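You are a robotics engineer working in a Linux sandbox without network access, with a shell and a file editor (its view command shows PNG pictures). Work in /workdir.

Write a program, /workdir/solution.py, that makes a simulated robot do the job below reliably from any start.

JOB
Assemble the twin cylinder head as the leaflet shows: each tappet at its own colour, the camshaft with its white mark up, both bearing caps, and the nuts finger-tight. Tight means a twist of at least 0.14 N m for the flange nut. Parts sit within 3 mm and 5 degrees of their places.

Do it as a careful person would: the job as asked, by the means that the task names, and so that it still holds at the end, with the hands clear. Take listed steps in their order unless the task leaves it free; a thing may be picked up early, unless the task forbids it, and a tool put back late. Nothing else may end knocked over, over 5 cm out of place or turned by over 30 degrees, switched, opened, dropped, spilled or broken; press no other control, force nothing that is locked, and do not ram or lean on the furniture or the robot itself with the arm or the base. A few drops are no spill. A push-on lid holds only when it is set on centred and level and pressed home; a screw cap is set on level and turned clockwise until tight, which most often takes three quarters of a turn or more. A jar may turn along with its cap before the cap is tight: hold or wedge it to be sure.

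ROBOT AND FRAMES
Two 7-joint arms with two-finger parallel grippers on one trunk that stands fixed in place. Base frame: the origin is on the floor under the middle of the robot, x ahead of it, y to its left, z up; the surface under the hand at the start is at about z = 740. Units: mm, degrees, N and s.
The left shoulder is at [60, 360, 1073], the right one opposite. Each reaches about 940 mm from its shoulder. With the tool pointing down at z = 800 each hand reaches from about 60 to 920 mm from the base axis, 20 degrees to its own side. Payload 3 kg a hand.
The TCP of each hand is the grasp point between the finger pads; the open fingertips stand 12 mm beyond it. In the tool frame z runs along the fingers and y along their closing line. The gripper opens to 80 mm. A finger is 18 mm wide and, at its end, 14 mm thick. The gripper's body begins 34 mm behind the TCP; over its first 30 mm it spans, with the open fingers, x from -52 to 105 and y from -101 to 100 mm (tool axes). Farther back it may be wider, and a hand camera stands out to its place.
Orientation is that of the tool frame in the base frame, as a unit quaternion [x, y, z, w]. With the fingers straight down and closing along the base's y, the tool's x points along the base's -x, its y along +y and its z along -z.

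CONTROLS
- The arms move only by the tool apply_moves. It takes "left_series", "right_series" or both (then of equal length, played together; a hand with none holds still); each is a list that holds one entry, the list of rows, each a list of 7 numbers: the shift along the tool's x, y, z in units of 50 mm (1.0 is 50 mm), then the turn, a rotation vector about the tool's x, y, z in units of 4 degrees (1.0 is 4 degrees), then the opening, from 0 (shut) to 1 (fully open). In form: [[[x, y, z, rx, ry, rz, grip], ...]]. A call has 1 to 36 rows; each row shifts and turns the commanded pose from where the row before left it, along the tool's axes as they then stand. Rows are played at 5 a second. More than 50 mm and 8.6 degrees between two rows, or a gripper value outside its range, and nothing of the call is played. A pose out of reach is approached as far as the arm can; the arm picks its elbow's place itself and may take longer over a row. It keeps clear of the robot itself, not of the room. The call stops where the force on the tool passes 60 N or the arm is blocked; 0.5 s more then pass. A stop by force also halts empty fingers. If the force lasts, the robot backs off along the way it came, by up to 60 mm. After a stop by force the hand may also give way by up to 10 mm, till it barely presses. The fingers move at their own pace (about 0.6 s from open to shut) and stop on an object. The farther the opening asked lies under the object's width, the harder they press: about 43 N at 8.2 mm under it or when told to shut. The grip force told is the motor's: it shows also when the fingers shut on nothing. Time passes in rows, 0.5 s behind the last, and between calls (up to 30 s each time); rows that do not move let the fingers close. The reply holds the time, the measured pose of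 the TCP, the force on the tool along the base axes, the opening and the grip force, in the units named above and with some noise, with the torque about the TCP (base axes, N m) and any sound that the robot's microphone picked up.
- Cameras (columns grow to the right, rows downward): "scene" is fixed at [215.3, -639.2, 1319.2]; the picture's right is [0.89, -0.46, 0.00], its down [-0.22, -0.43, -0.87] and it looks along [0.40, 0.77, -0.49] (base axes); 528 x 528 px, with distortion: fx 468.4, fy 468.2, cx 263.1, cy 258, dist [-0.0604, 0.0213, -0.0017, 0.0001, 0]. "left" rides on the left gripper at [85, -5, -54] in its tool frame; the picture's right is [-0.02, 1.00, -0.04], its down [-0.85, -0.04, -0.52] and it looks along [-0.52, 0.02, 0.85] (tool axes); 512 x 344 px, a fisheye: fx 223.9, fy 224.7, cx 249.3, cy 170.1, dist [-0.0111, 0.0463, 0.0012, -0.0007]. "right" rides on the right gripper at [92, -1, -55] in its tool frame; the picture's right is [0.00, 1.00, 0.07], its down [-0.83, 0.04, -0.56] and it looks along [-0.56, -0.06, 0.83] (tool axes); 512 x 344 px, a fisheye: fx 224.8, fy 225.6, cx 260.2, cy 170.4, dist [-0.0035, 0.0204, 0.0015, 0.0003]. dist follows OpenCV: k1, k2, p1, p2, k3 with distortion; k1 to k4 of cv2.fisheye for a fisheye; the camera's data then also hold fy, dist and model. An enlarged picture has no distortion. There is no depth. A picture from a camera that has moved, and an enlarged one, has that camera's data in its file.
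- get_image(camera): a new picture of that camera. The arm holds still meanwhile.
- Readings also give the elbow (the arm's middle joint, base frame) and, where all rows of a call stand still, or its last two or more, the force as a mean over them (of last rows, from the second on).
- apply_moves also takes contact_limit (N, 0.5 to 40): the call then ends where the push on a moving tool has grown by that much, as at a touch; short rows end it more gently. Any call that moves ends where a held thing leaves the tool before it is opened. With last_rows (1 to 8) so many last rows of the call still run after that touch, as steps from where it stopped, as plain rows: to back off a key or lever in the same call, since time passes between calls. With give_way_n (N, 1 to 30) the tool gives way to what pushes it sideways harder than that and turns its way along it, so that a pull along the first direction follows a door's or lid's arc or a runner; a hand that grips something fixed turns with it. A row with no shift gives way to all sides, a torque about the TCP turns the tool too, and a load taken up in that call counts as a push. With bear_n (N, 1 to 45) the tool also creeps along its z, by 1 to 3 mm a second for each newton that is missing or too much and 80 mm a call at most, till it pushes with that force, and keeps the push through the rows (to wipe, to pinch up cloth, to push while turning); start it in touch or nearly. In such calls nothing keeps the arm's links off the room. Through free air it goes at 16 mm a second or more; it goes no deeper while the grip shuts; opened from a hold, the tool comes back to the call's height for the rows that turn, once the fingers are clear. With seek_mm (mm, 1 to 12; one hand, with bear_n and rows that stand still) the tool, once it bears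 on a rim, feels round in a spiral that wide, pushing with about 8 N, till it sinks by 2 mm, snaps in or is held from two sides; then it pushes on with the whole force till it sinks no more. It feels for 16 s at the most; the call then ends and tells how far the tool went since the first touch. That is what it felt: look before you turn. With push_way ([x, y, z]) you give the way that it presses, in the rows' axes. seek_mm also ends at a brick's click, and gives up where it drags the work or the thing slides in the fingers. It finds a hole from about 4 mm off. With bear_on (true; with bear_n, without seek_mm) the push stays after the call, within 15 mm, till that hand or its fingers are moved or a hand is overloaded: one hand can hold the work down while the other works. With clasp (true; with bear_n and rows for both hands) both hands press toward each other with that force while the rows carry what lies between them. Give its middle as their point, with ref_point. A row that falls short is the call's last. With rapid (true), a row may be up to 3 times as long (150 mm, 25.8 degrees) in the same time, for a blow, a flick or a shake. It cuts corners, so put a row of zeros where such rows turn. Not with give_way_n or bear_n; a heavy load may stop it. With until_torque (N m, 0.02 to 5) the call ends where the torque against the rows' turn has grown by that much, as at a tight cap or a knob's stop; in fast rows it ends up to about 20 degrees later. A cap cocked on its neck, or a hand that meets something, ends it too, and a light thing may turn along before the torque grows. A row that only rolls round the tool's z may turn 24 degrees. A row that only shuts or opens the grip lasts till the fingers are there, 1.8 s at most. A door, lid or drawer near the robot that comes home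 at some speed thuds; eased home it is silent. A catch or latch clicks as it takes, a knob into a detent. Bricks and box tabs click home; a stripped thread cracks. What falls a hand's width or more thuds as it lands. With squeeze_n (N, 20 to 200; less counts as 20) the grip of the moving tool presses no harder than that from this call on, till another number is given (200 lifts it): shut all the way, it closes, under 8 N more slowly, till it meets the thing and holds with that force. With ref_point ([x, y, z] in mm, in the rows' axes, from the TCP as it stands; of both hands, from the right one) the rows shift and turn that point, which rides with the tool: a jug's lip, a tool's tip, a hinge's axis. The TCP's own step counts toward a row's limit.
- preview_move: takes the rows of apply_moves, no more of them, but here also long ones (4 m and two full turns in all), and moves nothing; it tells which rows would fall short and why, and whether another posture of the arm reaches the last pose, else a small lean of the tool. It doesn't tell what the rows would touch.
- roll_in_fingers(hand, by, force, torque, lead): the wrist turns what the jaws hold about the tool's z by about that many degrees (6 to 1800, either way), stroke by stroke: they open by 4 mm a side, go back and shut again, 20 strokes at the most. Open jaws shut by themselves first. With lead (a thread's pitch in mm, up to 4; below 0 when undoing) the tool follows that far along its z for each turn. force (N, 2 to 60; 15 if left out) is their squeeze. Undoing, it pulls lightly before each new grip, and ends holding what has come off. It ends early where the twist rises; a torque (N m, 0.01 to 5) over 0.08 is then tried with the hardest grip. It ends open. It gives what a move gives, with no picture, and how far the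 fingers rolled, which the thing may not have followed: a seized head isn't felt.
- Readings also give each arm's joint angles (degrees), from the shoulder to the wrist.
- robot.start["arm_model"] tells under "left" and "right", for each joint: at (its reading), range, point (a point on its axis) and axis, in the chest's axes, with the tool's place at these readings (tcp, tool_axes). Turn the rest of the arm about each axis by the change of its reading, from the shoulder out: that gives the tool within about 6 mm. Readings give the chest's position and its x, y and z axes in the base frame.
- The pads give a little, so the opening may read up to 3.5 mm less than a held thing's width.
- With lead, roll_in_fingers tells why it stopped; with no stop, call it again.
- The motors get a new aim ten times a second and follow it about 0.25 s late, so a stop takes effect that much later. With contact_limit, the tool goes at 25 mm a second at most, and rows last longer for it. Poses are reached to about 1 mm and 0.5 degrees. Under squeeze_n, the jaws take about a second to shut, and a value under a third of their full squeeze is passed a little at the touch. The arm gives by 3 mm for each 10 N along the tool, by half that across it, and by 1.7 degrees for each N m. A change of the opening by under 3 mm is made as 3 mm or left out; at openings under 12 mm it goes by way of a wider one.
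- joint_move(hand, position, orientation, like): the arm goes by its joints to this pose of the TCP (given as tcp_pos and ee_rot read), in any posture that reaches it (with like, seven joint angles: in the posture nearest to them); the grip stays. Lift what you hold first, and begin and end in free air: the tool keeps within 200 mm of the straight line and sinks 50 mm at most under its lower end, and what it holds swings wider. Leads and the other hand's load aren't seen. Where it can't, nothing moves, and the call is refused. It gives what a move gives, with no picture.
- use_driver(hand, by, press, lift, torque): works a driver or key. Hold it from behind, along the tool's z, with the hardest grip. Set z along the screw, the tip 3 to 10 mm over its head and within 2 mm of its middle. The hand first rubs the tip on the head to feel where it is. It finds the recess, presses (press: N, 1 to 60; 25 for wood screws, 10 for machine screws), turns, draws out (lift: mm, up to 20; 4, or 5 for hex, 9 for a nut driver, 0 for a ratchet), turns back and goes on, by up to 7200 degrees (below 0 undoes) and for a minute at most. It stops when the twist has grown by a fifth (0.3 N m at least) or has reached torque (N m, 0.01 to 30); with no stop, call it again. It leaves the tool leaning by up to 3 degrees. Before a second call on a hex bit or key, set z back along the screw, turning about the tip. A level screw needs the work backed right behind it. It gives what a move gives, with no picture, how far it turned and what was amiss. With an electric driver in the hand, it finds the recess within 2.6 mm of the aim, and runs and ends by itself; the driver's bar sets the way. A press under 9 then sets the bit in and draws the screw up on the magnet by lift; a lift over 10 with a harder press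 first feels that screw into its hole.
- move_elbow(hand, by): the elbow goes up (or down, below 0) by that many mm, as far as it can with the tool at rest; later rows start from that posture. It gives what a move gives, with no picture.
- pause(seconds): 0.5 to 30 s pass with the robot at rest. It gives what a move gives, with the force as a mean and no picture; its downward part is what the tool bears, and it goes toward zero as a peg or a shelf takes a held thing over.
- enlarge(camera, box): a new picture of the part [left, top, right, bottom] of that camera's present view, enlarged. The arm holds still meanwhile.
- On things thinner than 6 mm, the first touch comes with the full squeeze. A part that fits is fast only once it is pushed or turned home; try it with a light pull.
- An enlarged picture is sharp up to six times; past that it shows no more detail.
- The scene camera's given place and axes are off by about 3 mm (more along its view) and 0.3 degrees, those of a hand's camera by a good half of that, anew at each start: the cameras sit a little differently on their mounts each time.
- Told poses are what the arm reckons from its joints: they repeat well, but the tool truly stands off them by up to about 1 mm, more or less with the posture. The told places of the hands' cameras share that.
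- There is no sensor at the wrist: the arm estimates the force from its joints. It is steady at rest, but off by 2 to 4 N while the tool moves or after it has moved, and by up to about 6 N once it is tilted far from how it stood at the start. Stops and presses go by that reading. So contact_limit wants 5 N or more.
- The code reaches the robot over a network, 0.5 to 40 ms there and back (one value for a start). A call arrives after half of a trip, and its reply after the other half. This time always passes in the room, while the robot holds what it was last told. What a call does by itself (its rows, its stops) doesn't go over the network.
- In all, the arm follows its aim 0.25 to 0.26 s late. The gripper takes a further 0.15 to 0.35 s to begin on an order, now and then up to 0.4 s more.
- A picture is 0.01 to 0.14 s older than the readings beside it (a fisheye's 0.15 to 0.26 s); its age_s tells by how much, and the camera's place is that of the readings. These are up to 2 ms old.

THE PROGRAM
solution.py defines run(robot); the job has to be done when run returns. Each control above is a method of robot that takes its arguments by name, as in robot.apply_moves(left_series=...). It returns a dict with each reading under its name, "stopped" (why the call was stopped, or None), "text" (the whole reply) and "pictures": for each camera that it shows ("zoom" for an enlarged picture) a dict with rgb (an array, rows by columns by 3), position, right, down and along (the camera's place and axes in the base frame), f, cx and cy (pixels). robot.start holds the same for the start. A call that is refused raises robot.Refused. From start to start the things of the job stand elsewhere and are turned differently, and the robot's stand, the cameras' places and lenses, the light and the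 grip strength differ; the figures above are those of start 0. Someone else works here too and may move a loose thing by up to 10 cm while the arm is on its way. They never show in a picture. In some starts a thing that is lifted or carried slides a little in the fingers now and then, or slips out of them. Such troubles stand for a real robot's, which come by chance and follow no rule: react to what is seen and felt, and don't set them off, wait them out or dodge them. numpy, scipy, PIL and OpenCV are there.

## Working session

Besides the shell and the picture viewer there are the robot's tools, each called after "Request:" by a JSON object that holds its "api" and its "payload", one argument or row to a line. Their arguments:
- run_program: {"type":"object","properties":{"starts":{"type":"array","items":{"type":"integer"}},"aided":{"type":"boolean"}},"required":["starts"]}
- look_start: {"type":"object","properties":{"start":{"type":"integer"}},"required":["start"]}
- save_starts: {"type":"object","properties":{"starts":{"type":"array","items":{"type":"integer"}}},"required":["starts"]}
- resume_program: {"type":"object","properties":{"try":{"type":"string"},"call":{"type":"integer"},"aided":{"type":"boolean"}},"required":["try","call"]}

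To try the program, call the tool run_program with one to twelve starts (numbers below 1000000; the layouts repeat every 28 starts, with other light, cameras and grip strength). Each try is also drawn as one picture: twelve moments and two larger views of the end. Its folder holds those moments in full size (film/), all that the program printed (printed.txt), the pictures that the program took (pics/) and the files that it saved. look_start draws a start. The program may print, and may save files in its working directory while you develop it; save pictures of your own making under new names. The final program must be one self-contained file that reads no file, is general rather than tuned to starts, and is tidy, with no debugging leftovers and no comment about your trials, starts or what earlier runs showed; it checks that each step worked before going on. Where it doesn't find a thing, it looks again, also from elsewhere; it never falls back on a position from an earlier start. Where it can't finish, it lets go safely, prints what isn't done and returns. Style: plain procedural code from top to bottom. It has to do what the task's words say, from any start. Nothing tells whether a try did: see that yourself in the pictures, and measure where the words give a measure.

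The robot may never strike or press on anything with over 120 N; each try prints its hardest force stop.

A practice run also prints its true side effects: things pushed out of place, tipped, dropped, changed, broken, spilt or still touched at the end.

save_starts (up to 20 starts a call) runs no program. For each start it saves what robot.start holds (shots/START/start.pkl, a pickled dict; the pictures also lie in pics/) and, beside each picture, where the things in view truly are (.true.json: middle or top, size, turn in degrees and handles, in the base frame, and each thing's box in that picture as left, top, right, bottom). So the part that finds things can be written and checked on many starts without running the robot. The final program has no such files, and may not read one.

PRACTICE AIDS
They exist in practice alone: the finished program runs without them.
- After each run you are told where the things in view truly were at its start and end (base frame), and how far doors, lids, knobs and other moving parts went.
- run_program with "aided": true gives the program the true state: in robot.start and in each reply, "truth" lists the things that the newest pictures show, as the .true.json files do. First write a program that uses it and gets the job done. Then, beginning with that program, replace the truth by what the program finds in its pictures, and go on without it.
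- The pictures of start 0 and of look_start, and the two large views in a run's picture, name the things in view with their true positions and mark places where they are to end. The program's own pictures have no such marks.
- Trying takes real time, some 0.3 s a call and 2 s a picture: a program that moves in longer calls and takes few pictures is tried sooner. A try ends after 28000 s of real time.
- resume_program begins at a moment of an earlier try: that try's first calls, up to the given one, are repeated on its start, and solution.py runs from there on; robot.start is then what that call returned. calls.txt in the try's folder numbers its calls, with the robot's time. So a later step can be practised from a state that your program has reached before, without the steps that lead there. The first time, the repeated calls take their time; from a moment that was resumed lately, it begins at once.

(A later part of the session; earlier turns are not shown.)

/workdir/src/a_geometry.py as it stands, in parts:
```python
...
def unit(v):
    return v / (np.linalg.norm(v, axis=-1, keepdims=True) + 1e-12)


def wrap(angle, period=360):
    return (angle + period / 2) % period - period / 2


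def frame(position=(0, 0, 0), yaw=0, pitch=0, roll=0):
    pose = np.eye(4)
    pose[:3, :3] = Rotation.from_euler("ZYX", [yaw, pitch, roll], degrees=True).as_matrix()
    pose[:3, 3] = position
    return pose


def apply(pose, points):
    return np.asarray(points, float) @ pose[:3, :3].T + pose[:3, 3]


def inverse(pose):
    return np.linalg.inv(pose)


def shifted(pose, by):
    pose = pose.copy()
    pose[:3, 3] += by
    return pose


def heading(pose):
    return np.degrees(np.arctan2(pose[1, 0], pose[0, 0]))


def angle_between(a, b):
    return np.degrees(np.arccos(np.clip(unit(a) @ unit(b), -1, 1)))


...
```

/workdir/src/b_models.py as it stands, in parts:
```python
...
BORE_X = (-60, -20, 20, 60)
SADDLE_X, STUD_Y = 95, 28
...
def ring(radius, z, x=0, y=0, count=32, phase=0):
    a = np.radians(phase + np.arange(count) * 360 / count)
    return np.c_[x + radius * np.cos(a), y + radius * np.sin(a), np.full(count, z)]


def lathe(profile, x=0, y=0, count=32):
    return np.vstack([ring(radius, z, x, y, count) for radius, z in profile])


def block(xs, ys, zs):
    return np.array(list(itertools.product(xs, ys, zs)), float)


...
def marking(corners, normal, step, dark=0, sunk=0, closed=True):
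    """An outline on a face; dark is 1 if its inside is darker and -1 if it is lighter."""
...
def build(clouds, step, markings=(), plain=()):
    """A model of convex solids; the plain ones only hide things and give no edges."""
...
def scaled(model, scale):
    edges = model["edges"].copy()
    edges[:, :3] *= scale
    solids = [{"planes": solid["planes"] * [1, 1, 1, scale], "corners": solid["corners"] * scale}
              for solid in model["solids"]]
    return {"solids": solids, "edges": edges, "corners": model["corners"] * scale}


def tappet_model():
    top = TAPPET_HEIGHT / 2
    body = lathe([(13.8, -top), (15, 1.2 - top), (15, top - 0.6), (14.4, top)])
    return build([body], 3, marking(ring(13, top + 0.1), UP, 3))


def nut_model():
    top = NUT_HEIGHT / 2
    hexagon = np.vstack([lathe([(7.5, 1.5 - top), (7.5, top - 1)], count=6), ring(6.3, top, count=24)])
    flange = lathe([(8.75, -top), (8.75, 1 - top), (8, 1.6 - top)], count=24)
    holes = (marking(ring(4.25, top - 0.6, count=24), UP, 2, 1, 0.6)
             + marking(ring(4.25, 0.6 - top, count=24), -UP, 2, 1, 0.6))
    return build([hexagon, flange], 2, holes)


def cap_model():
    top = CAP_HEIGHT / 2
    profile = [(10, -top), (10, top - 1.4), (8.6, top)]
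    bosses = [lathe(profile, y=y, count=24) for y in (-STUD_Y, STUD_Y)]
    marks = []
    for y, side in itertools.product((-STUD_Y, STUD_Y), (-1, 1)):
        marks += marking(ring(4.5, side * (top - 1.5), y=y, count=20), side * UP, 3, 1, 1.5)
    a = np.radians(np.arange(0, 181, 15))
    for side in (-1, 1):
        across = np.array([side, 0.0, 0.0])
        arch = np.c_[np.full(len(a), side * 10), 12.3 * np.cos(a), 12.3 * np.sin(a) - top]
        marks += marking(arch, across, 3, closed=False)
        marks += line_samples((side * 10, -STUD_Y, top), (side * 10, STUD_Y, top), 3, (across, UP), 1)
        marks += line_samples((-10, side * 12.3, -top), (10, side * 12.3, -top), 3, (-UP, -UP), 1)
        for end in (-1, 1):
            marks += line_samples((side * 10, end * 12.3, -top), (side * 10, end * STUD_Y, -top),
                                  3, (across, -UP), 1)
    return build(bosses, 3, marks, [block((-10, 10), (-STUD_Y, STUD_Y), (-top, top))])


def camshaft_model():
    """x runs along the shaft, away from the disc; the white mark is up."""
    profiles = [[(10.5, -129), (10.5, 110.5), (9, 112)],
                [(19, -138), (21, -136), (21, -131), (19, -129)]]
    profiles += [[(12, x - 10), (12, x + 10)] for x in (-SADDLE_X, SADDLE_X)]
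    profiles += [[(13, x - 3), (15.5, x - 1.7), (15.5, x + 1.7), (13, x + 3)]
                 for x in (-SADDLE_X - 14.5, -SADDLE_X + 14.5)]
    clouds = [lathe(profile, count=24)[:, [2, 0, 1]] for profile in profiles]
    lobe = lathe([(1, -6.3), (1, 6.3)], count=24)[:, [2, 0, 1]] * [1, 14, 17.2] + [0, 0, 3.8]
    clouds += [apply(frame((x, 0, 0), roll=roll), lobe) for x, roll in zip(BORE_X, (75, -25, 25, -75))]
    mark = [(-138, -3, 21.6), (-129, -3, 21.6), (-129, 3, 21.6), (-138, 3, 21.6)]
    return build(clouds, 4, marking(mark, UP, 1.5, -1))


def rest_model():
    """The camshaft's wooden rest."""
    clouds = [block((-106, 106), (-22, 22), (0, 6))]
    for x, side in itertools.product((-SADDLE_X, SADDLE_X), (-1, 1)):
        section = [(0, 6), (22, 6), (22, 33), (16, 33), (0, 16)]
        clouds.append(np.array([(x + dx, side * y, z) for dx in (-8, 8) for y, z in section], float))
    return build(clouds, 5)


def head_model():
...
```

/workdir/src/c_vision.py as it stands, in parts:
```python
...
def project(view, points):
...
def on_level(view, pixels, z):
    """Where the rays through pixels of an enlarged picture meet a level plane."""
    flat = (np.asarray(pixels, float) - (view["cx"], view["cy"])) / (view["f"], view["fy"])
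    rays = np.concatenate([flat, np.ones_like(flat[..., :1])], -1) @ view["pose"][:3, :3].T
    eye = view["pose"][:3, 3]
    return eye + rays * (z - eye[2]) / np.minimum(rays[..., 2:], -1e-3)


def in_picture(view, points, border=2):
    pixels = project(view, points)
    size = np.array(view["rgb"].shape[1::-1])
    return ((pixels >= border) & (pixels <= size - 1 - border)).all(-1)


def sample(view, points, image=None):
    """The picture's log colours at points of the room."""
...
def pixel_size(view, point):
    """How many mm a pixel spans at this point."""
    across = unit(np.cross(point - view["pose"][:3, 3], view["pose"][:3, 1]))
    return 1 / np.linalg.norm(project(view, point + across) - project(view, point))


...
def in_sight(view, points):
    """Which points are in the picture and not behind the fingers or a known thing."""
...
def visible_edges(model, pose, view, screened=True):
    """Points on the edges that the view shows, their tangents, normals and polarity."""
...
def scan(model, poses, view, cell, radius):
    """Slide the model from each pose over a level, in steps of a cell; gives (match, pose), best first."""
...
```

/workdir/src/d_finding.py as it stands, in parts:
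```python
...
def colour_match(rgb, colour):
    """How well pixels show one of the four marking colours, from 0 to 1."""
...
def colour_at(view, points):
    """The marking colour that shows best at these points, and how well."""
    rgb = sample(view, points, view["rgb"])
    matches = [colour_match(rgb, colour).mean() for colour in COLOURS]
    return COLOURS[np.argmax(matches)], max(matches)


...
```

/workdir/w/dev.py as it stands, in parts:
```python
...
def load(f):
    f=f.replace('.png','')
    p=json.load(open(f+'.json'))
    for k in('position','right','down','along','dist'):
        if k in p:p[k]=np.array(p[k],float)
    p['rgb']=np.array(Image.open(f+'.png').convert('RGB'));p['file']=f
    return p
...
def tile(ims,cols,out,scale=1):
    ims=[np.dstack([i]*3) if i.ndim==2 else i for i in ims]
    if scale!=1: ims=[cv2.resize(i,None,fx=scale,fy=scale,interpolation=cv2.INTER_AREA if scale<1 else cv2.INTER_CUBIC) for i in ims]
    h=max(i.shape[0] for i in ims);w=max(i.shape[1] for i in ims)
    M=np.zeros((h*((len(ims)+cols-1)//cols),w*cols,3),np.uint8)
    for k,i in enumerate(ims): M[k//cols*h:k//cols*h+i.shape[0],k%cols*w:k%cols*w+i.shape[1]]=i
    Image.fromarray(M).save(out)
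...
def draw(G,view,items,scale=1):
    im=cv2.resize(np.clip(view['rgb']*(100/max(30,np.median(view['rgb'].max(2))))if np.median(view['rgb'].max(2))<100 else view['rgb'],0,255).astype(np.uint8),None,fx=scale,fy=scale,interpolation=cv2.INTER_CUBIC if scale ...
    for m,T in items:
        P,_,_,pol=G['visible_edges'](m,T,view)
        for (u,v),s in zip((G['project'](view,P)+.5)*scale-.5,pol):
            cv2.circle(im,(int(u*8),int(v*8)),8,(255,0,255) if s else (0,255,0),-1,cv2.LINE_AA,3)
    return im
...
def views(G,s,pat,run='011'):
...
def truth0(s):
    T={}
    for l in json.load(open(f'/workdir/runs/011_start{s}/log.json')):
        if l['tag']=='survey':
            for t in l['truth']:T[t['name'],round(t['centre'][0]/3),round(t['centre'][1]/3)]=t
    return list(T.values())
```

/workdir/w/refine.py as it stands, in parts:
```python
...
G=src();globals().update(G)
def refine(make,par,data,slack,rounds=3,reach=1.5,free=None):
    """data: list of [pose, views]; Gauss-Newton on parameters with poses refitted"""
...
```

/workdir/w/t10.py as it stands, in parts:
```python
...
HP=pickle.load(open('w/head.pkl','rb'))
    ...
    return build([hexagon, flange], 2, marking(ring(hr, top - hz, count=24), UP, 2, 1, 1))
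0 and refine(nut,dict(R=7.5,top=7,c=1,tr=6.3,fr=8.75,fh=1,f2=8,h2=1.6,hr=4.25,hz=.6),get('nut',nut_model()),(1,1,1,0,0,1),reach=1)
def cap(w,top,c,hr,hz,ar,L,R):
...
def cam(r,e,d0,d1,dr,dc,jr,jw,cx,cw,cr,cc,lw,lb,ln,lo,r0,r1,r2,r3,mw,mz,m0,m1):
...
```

View /workdir/w/m.png

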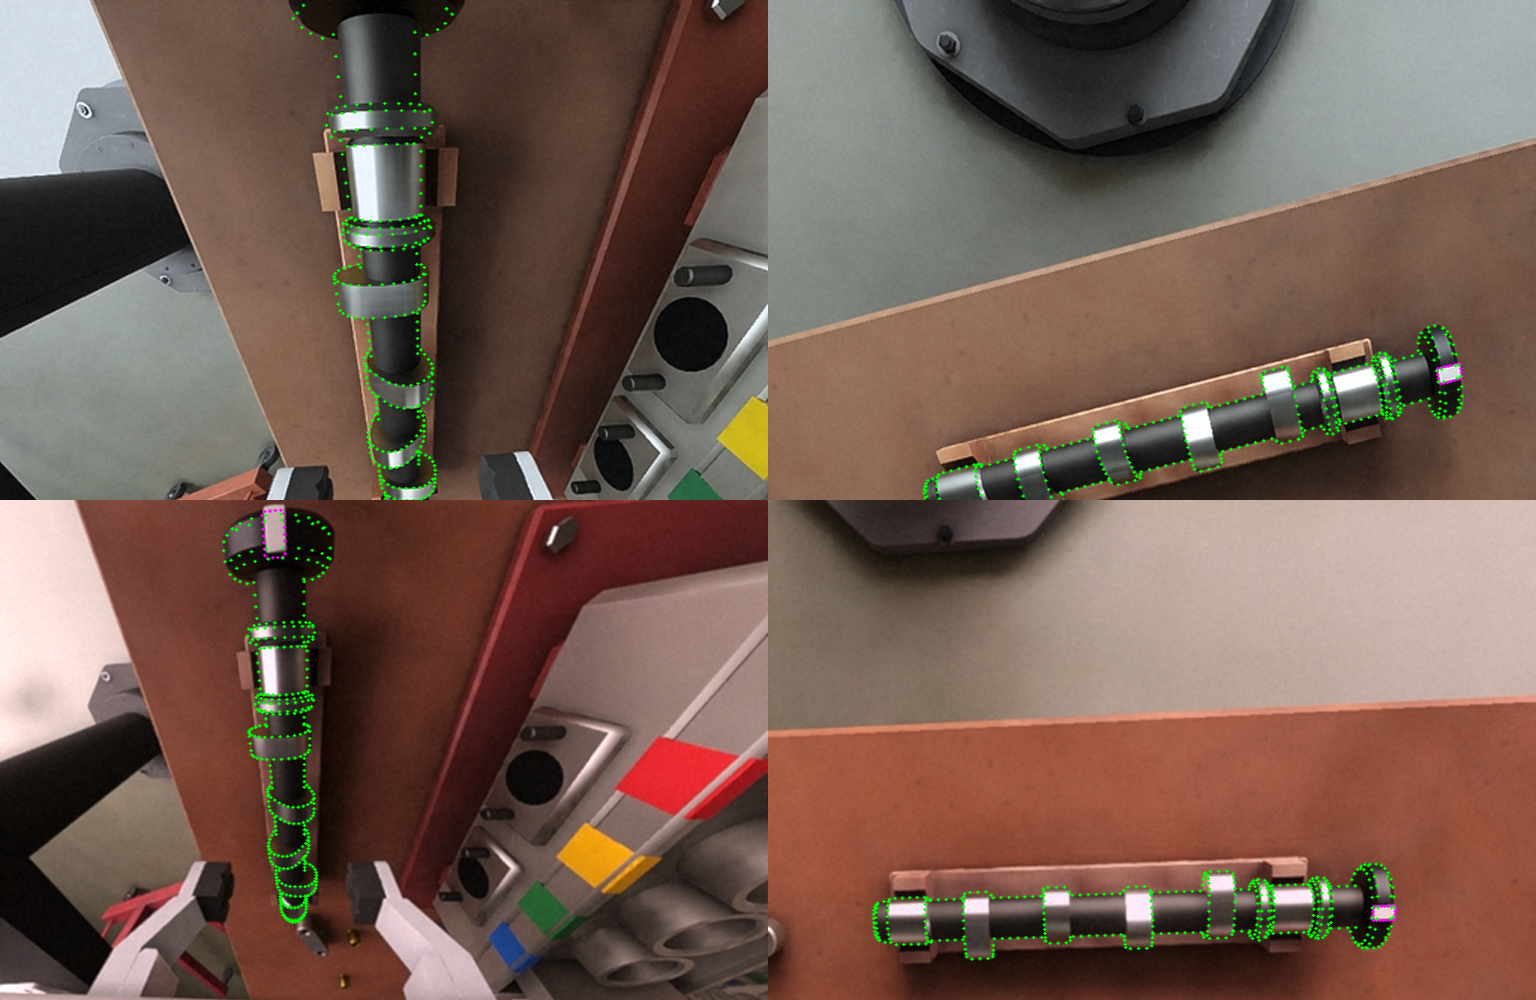

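```bash
cd /workdir; sed -i 's/^refine(nut/0 and refine(nut/; /^p=refine(cam/,$d' w/t10.py; cat >> w/t10.py <<'E'
HH=[HP[s] for s in HP if s!=2]
for h,d in zip(HH,D): d[0][2,3]=d[2][2,3]-.3
print([round((d[2][2,3]-h[2,3])/h[2,2],1) for h,d in zip(HH,D)])
p=refine(cam,dict(r=10.5,e=112,d0=-138.5,d1=-129,dr=21,dc=2,jr=12,jw=9.5,cx=14.5,cw=3,cr=15.5,cc=1.3,lw=6.3,lb=13.5,ln=11,lo=8.5,r0=15,r1=-6,r2=6,r3=-15,mw=3,mz=21,m0=-138.5,m1=-129),D,(1,1,0,0,0,1),8,reach=1.5)
m=cam(**p);print(np.array([apply(inverse(h),d[0][:3,3]) for h,d in zip(HH,D)]).T)
def rest(L,W,B,X,dx,w,top,vi,vz):
    clouds = [block((-L, L), (-W, W), (0, B))]
    for x, side in itertools.product((-X, X), (-1, 1)):
        section = [(0, B), (w, B), (w, top), (vi, top), (0, vz)]
        clouds.append(np.array([(x + d, side * y, z) for d in (-dx, dx) for y, z in section], float))
    return build(clouds, 5)
R=[]
for h,d in zip(HH,D):
    T=d[0].copy();T[2,3]=h[2,3]
    for v in d[1]: v['screens'].append((m,d[0]))
    R.append([T,d[1]])
q=refine(rest,dict(L=106,W=20,B=6,X=95,dx=8,w=20,top=31,vi=15,vz=15),R,(.1,.1,0,0,0,.1),2,reach=3)
q=refine(rest,q,R,(.3,.3,0,0,0,.1),3,reach=1.5)
tile([draw(G,v,[(rest(**q),d[0])],1.5)[:600] for d in R[2:3] for v in d[1]],2,'w/m.png')
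E
rm w/m.png; python3 w/t10.py
```

```text
camshaft 11 err [-0.47 -1.   -1.77] [0.64 0.61 0.93]
[np.float64(34.2), np.float64(31.7), np.float64(33.5), np.float64(31.3), np.float64(33.1), np.float64(32.6), np.float64(33.5), np.float64(32.7), np.float64(31.3), np.float64(33.5), np.float64(33.2)]
0.46 {'r': 10.34, 'e': 111.91, 'd0': -139.41, 'd1': -129.58, 'dr': 20.74, 'dc': 1.91, 'jr': 11.71, 'jw': 9.51, 'cx': 14.32, 'cw': 3.0, 'cr': 15.2, 'cc': 1.32, 'lw': 6.14, 'lb': 13.38, 'ln': 11.14, 'lo': 8.7, 'r0': 15.15, 'r1': -6.52, 'r2': 6.1, 'r3': -15.44, 'mw': 3.16, 'mz': 21.07, 'm0': -139.22, 'm1': -129.16}
0.487 {'r': 10.27, 'e': 111.75, 'd0': -139.68, 'd1': -129.84, 'dr': 20.75, 'dc': 1.9, 'jr': 11.67, 'jw': 9.5, 'cx': 14.37, 'cw': 3.22, 'cr': 15.18, 'cc': 1.5, 'lw': 6.15, 'lb': 13.32, 'ln': 10.93, 'lo': 8.97, 'r0': 15.67, 'r1': -6.75, 'r2': 6.15, 'r3': -16.0, 'mw': 3.22, 'mz': 20.92, 'm0': -139.67, 'm1': -129.4}
support {'r': 0.49, 'e': 0.45, 'd0': 0.43, 'd1': 0.4, 'dr': 0.41, 'dc': 0.37, 'jr': 0.42, 'jw': 0.43, 'cx': 0.35, 'cw': 0.35, 'cr': 0.33, 'cc': 0.37, 'lw': 0.4, 'lb': 0.38, 'ln': 0.39, 'lo': 0.38, 'r0': 0.4, 'r1': 0.45, 'r2': 0.44, 'r3': 0.37, 'mw': 0.48, 'mz': 0.48, 'm0': 0.52, 'm1': 0.47}
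[[  -0.14    0.07    0.02   -0.09    0.61   -0.14   -1.44   -0.01   -0.39   -0.4     0.12]
 [-170.63 -180.97 -193.16 -175.6  -169.12 -178.98 -167.14 -183.75 -184.94 -185.56 -193.33]
 [  33.96   31.44   33.19   31.05   32.83   32.27   33.22   32.41   30.97   33.17   32.87]]
0.389 {'L': 105.71, 'W': 21.92, 'B': 6.42, 'X': 94.78, 'dx': 8.1, 'w': 22.02, 'top': 30.81, 'vi': 15.76, 'vz': 14.99}
0.641 {'L': 105.58, 'W': 22.05, 'B': 6.03, 'X': 94.83, 'dx': 8.06, 'w': 22.18, 'top': 30.65, 'vi': 15.81, 'vz': 14.98}
support {'L': 0.09, 'W': 0.63, 'B': 0.62, 'X': 0.47, 'dx': 0.47, 'w': 0.47, 'top': 0.54, 'vi': 0.55, 'vz': 0.41}
0.654 {'L': 105.47, 'W': 22.08, 'B': 5.76, 'X': 94.85, 'dx': 8.06, 'w': 22.18, 'top': 30.59, 'vi': 15.8, 'vz': 14.97}
0.655 {'L': 105.4, 'W': 22.16, 'B': 5.15, 'X': 94.85, 'dx': 8.05, 'w': 22.18, 'top': 30.56, 'vi': 15.79, 'vz': 14.95}
support {'L': 0.1, 'W': 0.64, 'B': 0.64, 'X': 0.48, 'dx': 0.48, 'w': 0.47, 'top': 0.56, 'vi': 0.56, 'vz': 0.44}
```

View /workdir/w/m.png

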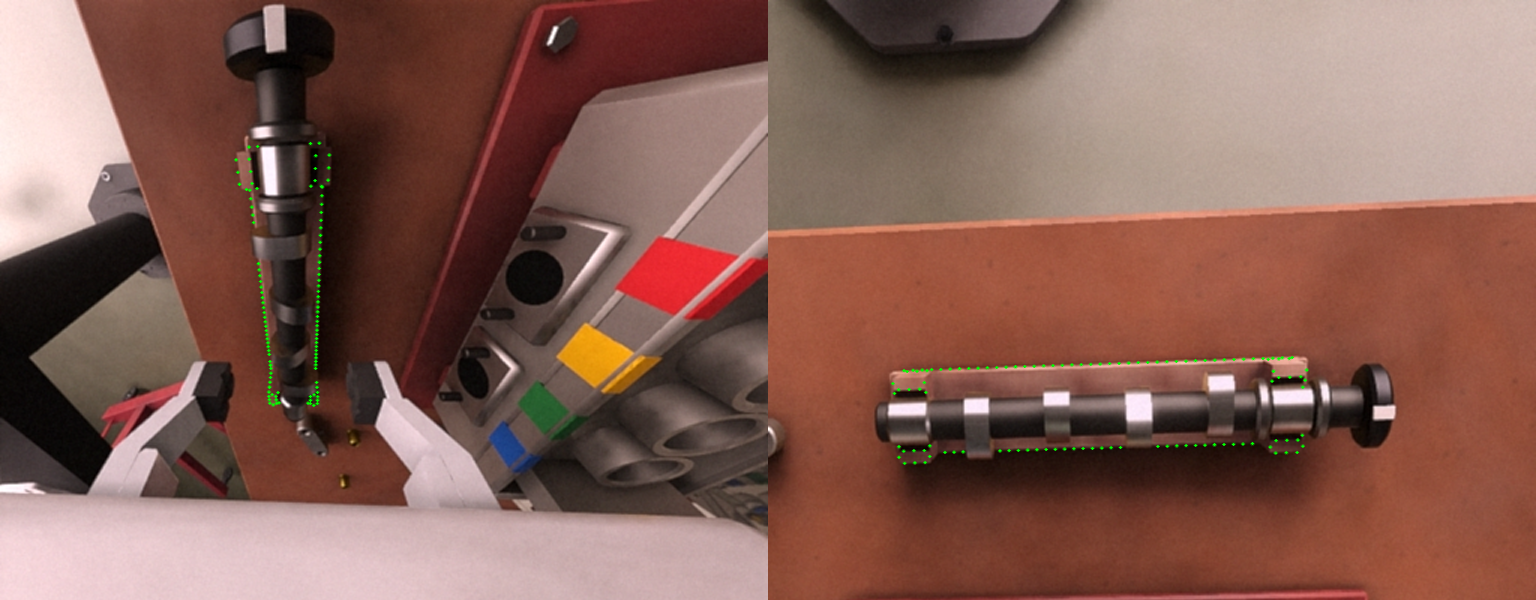

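```bash
cd /workdir; python3 - <<'E'
s=open('src/b_models.py').read()
def rep(a,b):
    global s
    assert a in s,a
    s=s.replace(a,b)
rep("[(13.8, -top), (15, 1.2 - top), (15, top - 0.6), (14.4, top)]","[(13.9, -top), (14.95, 1.05 - top), (14.95, top - 0.7), (14.3, top)]")
rep("ring(13, top + 0.1)","ring(12.8, top + 0.1)")
rep("[(7.5, 1.5 - top), (7.5, top - 1)], count=6), ring(6.3, top","[(7.5, 2 - top), (7.5, top - 1.3)], count=6), ring(6.2, top")
rep("[(8.75, -top), (8.75, 1 - top), (8, 1.6 - top)]","[(8.75, -top), (8.75, 1.4 - top), (8.2, 2 - top)]")
rep("ring(4.25, top - 0.6, count=24), UP, 2, 1, 0.6","ring(4.35, top - 0.65, count=24), UP, 2, 1, 0.65")
rep("ring(4.25, 0.6 - top, count=24), -UP, 2, 1, 0.6","ring(4.35, 0.65 - top, count=24), -UP, 2, 1, 0.65")
rep("ring(4.5, side","ring(4.4, side")
a=s.index("    profiles = [[(10.5");b=s.index("    return build(clouds, 4, marking(mark")
s=s[:a]+'''    profiles = [[(10.4, -130), (10.4, 110.5), (9, 112)],
                [(19, -140), (20.8, -138), (20.8, -132), (19, -130)]]
    profiles += [[(11.9, x - 9.5), (11.9, x + 9.5)] for x in (-SADDLE_X, SADDLE_X)]
    profiles += [[(13.7, x - 3.2), (15.2, x - 1.7), (15.2, x + 1.7), (13.7, x + 3.2)]
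                 for x in (-SADDLE_X - 14.5, -SADDLE_X + 14.5)]
    clouds = [lathe(profile, count=24)[:, [2, 0, 1]] for profile in profiles]
    lobe = np.vstack([lathe([(radius, -6.15), (radius, 6.15)], y=lift, count=24)
                      for radius, lift in ((13.4, 0), (11.2, 8.8))])[:, [2, 0, 1]]
    clouds += [apply(frame((x, 0, 0), roll=roll), lobe) for x, roll in zip(BORE_X, (77, -31, 31, -77))]
    mark = [(-140, -3.2, 20.9), (-129.6, -3.2, 20.9), (-129.6, 3.2, 20.9), (-140, 3.2, 20.9)]
'''+s[b:]
rep("block((-106, 106), (-22, 22), (0, 6))","block((-110, 110), (-22, 22), (0, 6))")
rep("(22, 33), (16, 33), (0, 16)","(22, 30.7), (15.7, 30.7), (0, 15)")
open('src/b_models.py','w').write(s)
E
cat > w/t11.py <<'E'
from refine import *
HP=pickle.load(open('w/head.pkl','rb'))
M=dict(tappet=tappet_model(),nut=nut_model(),cap=cap_model(),camshaft=camshaft_model());R={k:[] for k in M}
for s in HP:
    for v in views(G,s,'held'):
        k=v['tag'].split()[-1];m=scaled(M[k],HP[s][2,2]);W=v['tool']
        t=min(v['truth'],key=lambda t:np.linalg.norm(np.array(t['centre'])-v['X']))
        T=frame(t['centre'],t['yaw']+30*(k=='nut'))@frame((14*HP[s][2,2]*(k=='camshaft'),0,0))
        T2,q=fit(m,T,[v],(3,1,3,2,5,5),(4,2,1,1),axes=W[:3,:3])
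        L=inverse(W)@T2
        R[k].append([*L[:3,3],*np.degrees(L[:2,2]),q,*((T2-T)[:3,3]@W[:3,:3])])
for k in R:print(k,len(R[k]),'med',np.median(R[k],0),'\n   sd',np.std(R[k],0),'min score',np.min(R[k],0)[5])
st=pickle.load(open('shots/28/start.pkl','rb'));print(st['arm_model']['left']);print([k for k in st])
E
python3 w/t11.py
```

```text
tappet 35 med [ 0.51  0.06 15.38 -0.16 -0.08  0.72  0.41 -0.05  0.46] 
   sd [0.73 0.08 0.83 0.23 0.29 0.03 0.42 0.38 0.44] min score 0.6526669043073514
nut 36 med [ 0.11  0.    9.41  0.04  0.04  0.71  0.06 -0.05  0.32] 
   sd [0.59 0.05 0.64 0.24 0.2  0.03 0.45 0.43 0.6 ] min score 0.63720019699542
cap 21 med [-0.09 -0.06 12.3   0.17  0.08  0.58 -0.13  0.    0.99] 
   sd [0.65 0.04 1.64 0.29 0.2  0.04 0.47 0.38 0.89] min score 0.4843219210897285
camshaft 11 med [-12.95  -1.19   1.96  -0.03   0.01   0.59  -0.32  -0.22   0.41] 
   sd [12.72  1.    0.58  0.18  0.73  0.04  0.66  0.27  0.42] min score 0.47523884902257374
{'at': [5.58, -5.47, 1.36, 117.25, 0.13, 68.21, 6.88], 'range': [[-164.0, 164.0], [-99.0, 99.0], [-164.0, 164.0], [6.0, 174.0], [-164.0, 164.0], [-33.0, 179.0], [-209.0, 119.0]], 'point': [[60.0, 360.0, 0.0], [60.0, 360.0, 0.0], [30.0, 362.9, 314.6], [111.5, 353.0, 322.4], [495.9, 306.4, 256.5], [495.9, 306.4, 256.5], [583.3, 295.9, 149.5]], 'axis': [[0.0, 0.0, -1.0], [0.0972, 0.9953, 0.0], [0.0949, -0.0093, -0.9954], [0.1206, 0.9927, 0.0023], [-0.9219, 0.1112, 0.3711], [0.1198, 0.9928, 0.0001], [-0.0001, -0.0001, 1.0]], 'slides': [False, False, False, False, False, False, False], 'tcp': [583.3, 295.9, 49.5], 'tool_axes': [[-1.0, -0.0001, -0.0001], [-0.0001, 1.0, 0.0001], [0.0001, 0.0001, -1.0]]}
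['stopped', 'text', 'time_s', 'left_tcp_pos', 'left_ee_rot', 'left_contact_force', 'left_wrist_torque', 'left_finger_gap', 'left_finger_force', 'left_joint angles', 'left_elbow', 'right_tcp_pos', 'right_ee_rot', 'right_contact_force', 'right_wrist_torque', 'right_finger_gap', 'right_finger_force', 'right_joint angles', 'right_elbow', 'chest position', 'chest axes', 'pictures', 'arm_model']
```

```bash
cd /workdir; cat >> src/d_finding.py <<'E'
def resting(model, pose, level):
    """The pose lowered or raised until the model touches the level."""
    return shifted(pose, UP * (level - apply(pose, model["corners"])[:, 2].min()))


def ways_to_lie(kind):
    """For each face that a small part can lie on, its turns about the vertical."""
    faces = {"tappet": [(0, 15), (90, 360), (180, 15)],
             "nut": [(0, 60), (100.4, 360), (180, 60)],
             "cap": [(0, 180), (90, 180), (180, 180), (270, 180)]}[kind]
    spin = frame(yaw=30 if kind == "nut" else 0)
    return [[frame(yaw=yaw, pitch=pitch) @ spin for yaw in np.arange(0, span, 6 if kind == "cap" else 15)]
            for pitch, span in faces]


def silhouette(view, things, grow=0):
    """The pixels that these models cover."""
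    mask = np.zeros(view["rgb"].shape[:2], np.uint8)
    for model, pose in things:
        for solid in model["solids"]:
            pixels = np.clip(project(view, apply(pose, solid["corners"])), -2e4, 2e4)
            cv2.fillConvexPoly(mask, cv2.convexHull(pixels.round().astype(np.int32)), 1)
    return cv2.dilate(mask, disc(grow)) > 0


def disc(radius):
    return cv2.getStructuringElement(cv2.MORPH_ELLIPSE, (2 * round(radius) + 1,) * 2)


def tappet_colour(model, pose, view):
    """The colour on whichever end of a tappet faces the camera, and whether that is its top."""
    facing = unit(view["pose"][:3, 3] - pose[:3, 3]) @ pose[:3, 2]
    points = apply(pose, lathe([(radius, np.sign(facing) * model["corners"][:, 2].max()) for radius in (5, 10)]))
    points = points[in_sight(view, points)]
    if abs(facing) < 0.2 or len(points) < 8:
        return None, None
    colour, match = colour_at(view, points)
    return (colour if match > 0.6 else None), facing > 0


def looks_right(kind, model, pose, view):
    """Whether the colours agree: a brass nut, a grey cap, a tappet coloured on its top alone."""
    if kind == "tappet":
        colour, top = tappet_colour(model, pose, view)
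        return top is None or top == (colour is not None)
    rgb = view["rgb"][silhouette(view, [(model, pose)]) & ~silhouette(view, view["screens"])]
    if len(rgb) < 20:
        return False
    brass = np.mean(colour_match(rgb, "yellow") * (rgb.min(1) < 0.55 * rgb.max(1)))
    return brass > 0.25 if kind == "nut" else brass < 0.6


def weight_of_match(model, pose, view, score):
    """The length of the edges that a fit explains beyond chance, in mm."""
    points = visible_edges(model, pose, view)[0]
    cells = project(view, points) * pixel_size(view, pose[:3, 3]) // 3
    return 3 * len(np.unique(cells, axis=0)) * (score - 0.2)


def identify(models, view, spot, radius):
    """The small part that lies on the level of a spot and near it: its kind and pose, or None."""
    matches = []
    for kind, model in models.items():
        for turns in ways_to_lie(kind):
            poses = [resting(model, shifted(turn, spot), spot[2]) for turn in turns]
            for _, pose in scan(model, poses, view, 1.2 if kind == "cap" else 0.8, radius)[:2]:
                pose, score = fit(model, pose, [view], (2, 2, 1, 1, 1, 6), (2.5, 1.5, 1))
                if DEBUG: DEBUG.append((kind, round(angle_between(pose[:3, 2], UP)), round(float(score), 2), round(weight_of_match(model, pose, view, score)), bool(looks_right(kind, model, pose, view))))
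                if score > 0.3 and looks_right(kind, model, pose, view):
                    matches.append((weight_of_match(model, pose, view, score), kind, pose))
    return max(matches, key=lambda match: match[0])[1:] if matches else None


E
cat > w/t12.py <<'E'
from refine import *
import time
HP=pickle.load(open('w/head.pkl','rb'))
M0=dict(tappet=tappet_model(),nut=nut_model(),cap=cap_model());R={k:[] for k in M0};ims=[];t0=time.time()
for s in HP:
    sc=HP[s][2,2];M={k:scaled(m,sc) for k,m in M0.items()};H=HP[s]
    for v in views(G,s,'far'):
        k=v['tag'].split()[-1]
        if k=='camshaft':continue
        v['screens'].append((head_model(),H))
        t=min(truth0(s),key=lambda t:np.linalg.norm(np.array(t['centre'])-v['X']))
        G['DEBUG']=D=[0]
        r=identify(M,v,np.r_[np.array(v['X'][:2])+[7,-6],H[2,3]],20)
        D=sorted(D[1:],key=lambda d:-d[3]);good=[d for d in D if d[0]==k and d[1]<10][0];bad=[d for d in D if (d[0]!=k or d[1]>10) and d[4]][0]
        ok=r and r[0]==k and r[1][2,2]>.9 and np.linalg.norm(r[1][:3,3]-v['X'])<5
        if not ok or bad[3]>.8*good[3]:
            print(s,v['tag'],ok,good,bad);ims.append(draw(G,v,[(M[r[0]],r[1])] if r else []))
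        if ok:R[k].append([good[2],good[3],bad[2],bad[3],*(r[1][:3,3]-v['X']),wrap(heading(r[1])-t['yaw']-30*(k=='nut'),60 if k=='nut' else 180)])
for k in R:print(k,len(R[k]),'\n',np.percentile(R[k],[0,50,100],axis=0))
print(time.time()-t0)
if ims:tile(ims[:12],4,'w/m.png',.7)
E
rm w/m.png; python3 w/t12.py
```

```text
2 far bearing cap True ('cap', 1, 0.52, 91, True) ('cap', 178, 0.48, 76, True)
5 far bearing cap True ('cap', 0, 0.6, 117, True) ('cap', 180, 0.54, 96, True)
tappet 48 
 [[  0.56  59.     0.13  -6.    -2.57  -2.9   -1.7  -84.  ]
 [  0.67  87.     0.22   2.    -0.88  -0.01   0.46 -13.5 ]
 [  0.76 103.     0.3   17.     1.47   1.07   3.02  89.91]]
nut 48 
 [[  0.48  30.     0.24   5.    -1.74  -3.08  -1.87 -20.93]
 [  0.61  41.5    0.36  17.    -0.43  -0.2   -0.41   0.12]
 [  0.72  56.     0.53  34.     1.98   1.77   2.3   19.87]]
cap 24 
 [[  0.52  91.     0.4   64.    -1.69  -1.69  -2.62  -0.78]
 [  0.61 148.5    0.47  88.5   -0.35  -0.15  -0.51   0.07]
 [  0.68 168.     0.55 119.     1.22   1.43   1.88   0.83]]
74.3730936050415
```

```bash
cd /workdir; cat >> src/d_finding.py <<'E'
def find_camshaft(model, view, spot, radius):
    """Where the camshaft roughly lies in a wide view."""
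    poses = [frame(spot + 28 * UP, yaw) for yaw in range(0, 360, 3)]
    fits = [fit(model, pose, [view], (5, 5, 3, 0, 0, 3), (8, 4, 3))
            for _, pose in scan(model, poses, view, 2.5, radius)[:6]]
    return max(fits, key=lambda result: result[1], default=(None, 0.0))


def mark_contrast(model, pose, view):
    """How much lighter the camshaft's mark is than the rim of its disc beside it."""
    scale = model["corners"][:, 0].min() / -140
    points = np.array([apply(pose @ frame(roll=roll), scale * block((-137, -135, -133), (-1.5, 1.5), (21.5,)))
                       for roll in (-20, 0, 20)])
    facing = angle_between(view["pose"][:3, 3] - points[1, 0], pose[:3, 2]) < 68
    if not facing or not in_sight(view, points[1]).all():
        return 0.0
    light = sample(view, points).mean((1, 2))
    return np.clip(light[1] - max(light[0], light[2]), -0.2, 0.8) - 0.3


def fit_camshaft(model, pose, views):
    """The camshaft's full pose from a rough one that may be rolled or the wrong way round."""
    results = []
    for turn in (np.eye(4), frame((-28, 0, 0), 180), frame(yaw=180)):
        poses = [pose @ turn @ frame(yaw=yaw, pitch=pitch, roll=roll)
                 for yaw in (-1.5, 1.5) for pitch in (-5, 0, 5) for roll in range(0, 360, 20)]
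        for _, start in scan(model, poses, views[0], 1.5, 25)[:5]:
            found, score = fit(model, start, views, (3, 3, 6, 12, 4, 2), (5, 3, 2, 1.5), start[:3, :3])
            results.append((score + 0.15 * mark_contrast(model, found, views[0]), found, score))
    return max(results, key=lambda result: result[0], default=(0, pose, 0.0))[1:]


# ---------------------------------------------------------------- the table top

CELL = 5
GRID = np.stack(np.meshgrid(np.arange(100, 1300, CELL), np.arange(-1000, 1000, CELL), [0.0], indexing="ij"),
                -1)[:, :, 0]


def on_grid(view, mask, table):
    """A picture's mask carried over to the cells of the table."""
    cells = GRID + table * UP
    return in_picture(view, cells) & (sample(view, cells, mask.astype(np.float32))[..., 0] > 0.5)


def bare_pixels(view, known):
    """The pixels that show nothing but table top, grown from points known to do so."""
    pixels = project(view, known[in_picture(view, known)]).round().astype(int)
    covered = silhouette(view, view["screens"], 1)
    seeds = tuple(pixels[~covered[pixels[:, 1], pixels[:, 0]]].T[::-1])
    if len(seeds[0]) < 20:
        return np.zeros_like(covered)
    tint = unit(cv2.GaussianBlur(view["rgb"].astype(np.float32), (0, 0), 1.2) + 4)
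    table = unit(np.median(tint[seeds], 0))
    alike = np.linalg.norm(tint - table, axis=2) < max(0.06, 0.45 * np.linalg.norm(table - 3 ** -0.5))
    rough = np.linalg.norm([ndimage.gaussian_filter(view["log"], (1.2, 1.2, 0), order)
                            for order in ((1, 0, 0), (0, 1, 0))], axis=(0, 3))
    labels, _ = ndimage.label(ndimage.binary_opening(alike & ~covered & (rough < 0.06)))
    counts = np.bincount(labels[seeds], minlength=labels.max() + 1)
    return (labels > 0) & (counts[labels] > 10)


def odd_spots(view, bare, table):
    """Places on the table where something lies that no known thing accounts for."""
    if not bare.any():
        return []
    top = np.zeros(bare.shape, np.uint8)
    cv2.fillConvexPoly(top, cv2.convexHull(cv2.findNonZero(bare.astype(np.uint8))), 1)
    weight = cv2.GaussianBlur(bare.astype(np.float32), (0, 0), 8)[..., None]
    ground = cv2.GaussianBlur(view["log"] * bare[..., None], (0, 0), 8) / (weight + 1e-6)
    odd = np.minimum(np.linalg.norm(view["log"] - ground, axis=2), 0.8) * (weight[..., 0] > 0.02)
    odd *= (top > 0) & ~bare & ~silhouette(view, view["screens"], 3)
    odd = cv2.GaussianBlur(odd, (0, 0), 3.5)
    rows, columns = np.nonzero((odd > 0.25) & (odd == ndimage.maximum_filter(odd, 15)))
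    order = np.argsort(-odd[rows, columns])
    return list(on_level(view, np.c_[columns, rows][order], table + 10) - 10 * UP)


E
cat > w/t13.py <<'E'
from refine import *
import time
HP=pickle.load(open('w/head.pkl','rb'));ims=[]
for s in HP:
    sc=HP[s][2,2];H=HP[s]@np.diag([1/sc]*3+[1]);tab=H[2,3];HM=scaled(head_model(),sc);CM=scaled(camshaft_model(),sc);RM=scaled(rest_model(),sc)
    V=sorted(views(G,s,'surveyz'),key=lambda v:abs(v['pose'][1,3]-H[1,3]));T=truth0(s);t0=time.time()
    for v in V:v['screens'].append((HM,H))
    cam=[t for t in T if t['name']=='camshaft'][0]
    C,q=find_camshaft(CM,V[0],on_level(V[0],(256,256),tab),300);t1=time.time()
    Z=views(G,s,'far cam');C2,q2=fit_camshaft(CM,C,Z+V[1:2]);t2=time.time()
    for v in V+Z:v['screens'].append((CM,C2))
    R=[fit(RM,p,Z,(3,3,0,0,0,3),(4,2,1.5)) for _,p in scan(RM,[frame((*C2[:2,3],tab),y) for y in range(0,180,3)],Z[0],1.5,100)[:5]]
    Rp,q3=max(R,key=lambda r:r[1])
    print(s,round(q,2),round(q2,2),apply(C2,(-14*sc,0,0))-cam['centre'],Rotation.from_matrix(C2[:3,:3]).as_euler('ZYX',degrees=True),cam['yaw'],'rest',np.array([r[1] for r in R]),apply(inverse(H),Rp[:3,3]),np.diff([t0,t1,t2,time.time()]))
    L=apply(inverse(H),GRID+tab*UP);known=(abs(L[...,0])<260)&(L[...,1]<60)&(L[...,1]>-150)
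    for v in V[:2]:
        v['screens'].append((RM,Rp))
        b=bare_pixels(v,GRID[known]+tab*UP);known|=on_grid(v,b,tab)
        im=v['rgb'].copy();im[b]=im[b]*.6+(0,40,80)
        for p in odd_spots(v,b,tab):cv2.circle(im,tuple(project(v,p+10*UP).astype(int)),10,(0,255,0))
        ims.append(im[::-1,::-1][20:420])
tile(ims,6,'w/m.png',.62)
E
python3 w/t13.py
```

```text
0 0.2 0.21 [ 46.74 -45.91  -4.56] [  -5.04    3.47 -179.26] -95.0 rest [0.35 0.32 0.26 0.2  0.18] [ 37.6  -66.44   0.  ] [1.14 2.15 0.3 ]
1 0.48 0.49 [-1.56  0.1  -0.12] [-79.09  -0.33  -0.11] -79.0 rest [0.83 0.51 0.58 0.21 0.2 ] [  -0.16 -181.25    0.  ] [1.16 2.12 0.26]
2 0.2 0.21 [165.39 -60.23   6.72] [174.98   2.72 122.25] 92.0 rest [0.43 0.3  0.37 0.24 0.23] [-33.   -56.72   0.  ] [1.11 1.83 0.26]
3 0.42 0.45 [-1.76 -0.55 -1.55] [-89.62  -0.    -0.04] -90.0 rest [0.77 0.2  0.77 0.17 0.17] [   0.26 -181.32    0.  ] [1.13 2.05 0.29]
4 0.18 0.16 [108.98 -79.07  -4.8 ] [168.33   1.34  58.14] -95.0 rest [0.32 0.3  0.21 0.25 0.15] [ 15.49 -34.97   0.  ] [1.17 2.11 0.28]
5 0.19 0.2 [158.02 -25.41 -13.54] [ 172.73   -7.08 -159.07] -97.0 rest [0.32 0.29 0.23 0.21 0.24] [-44.26 -66.28   0.  ] [1.13 1.98 0.28]
6 0.52 0.56 [ 0.15 -0.94 -1.9 ] [-120.84    0.14   -0.19] -121.0 rest [0.82 0.19 0.3  0.46 0.3 ] [  -0.42 -179.58    0.  ] [1.08 2.23 0.26]
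7 0.2 0.2 [141.02 -74.32 -12.93] [-173.29    0.59    4.28] -95.0 rest [0.37 0.35 0.31 0.23 0.22] [-41.61 -68.08   0.  ] [1.12 1.94 0.27]
8 0.19 0.23 [121.22 -31.87  -2.81] [-169.65   -5.76  -79.18] -87.0 rest [0.44 0.28 0.37 0.19 0.18] [-20.44 -63.42   0.  ] [1.17 2.01 0.26]
9 0.27 0.16 [184.08  34.75  -2.4 ] [-79.71   0.93  97.25] -77.0 rest [0.27 0.3  0.58 0.24 0.29] [-4.59 -1.    0.  ] [1.1  1.16 0.22]
10 0.17 0.21 [225.31 -23.31  -4.  ] [-160.04    5.03  102.  ] -76.0 rest [0.31 0.29 0.32 0.22 0.35] [-20.91  15.9    0.  ] [1.07 1.65 0.23]Traceback (most recent call last):
  File "/workdir/w/t13.py", line 13, in <module>
    Rp,q3=max(R,key=lambda r:r[1])
          ~~~^^^^^^^^^^^^^^^^^^^^^
ValueError: max() iterable argument is empty
```

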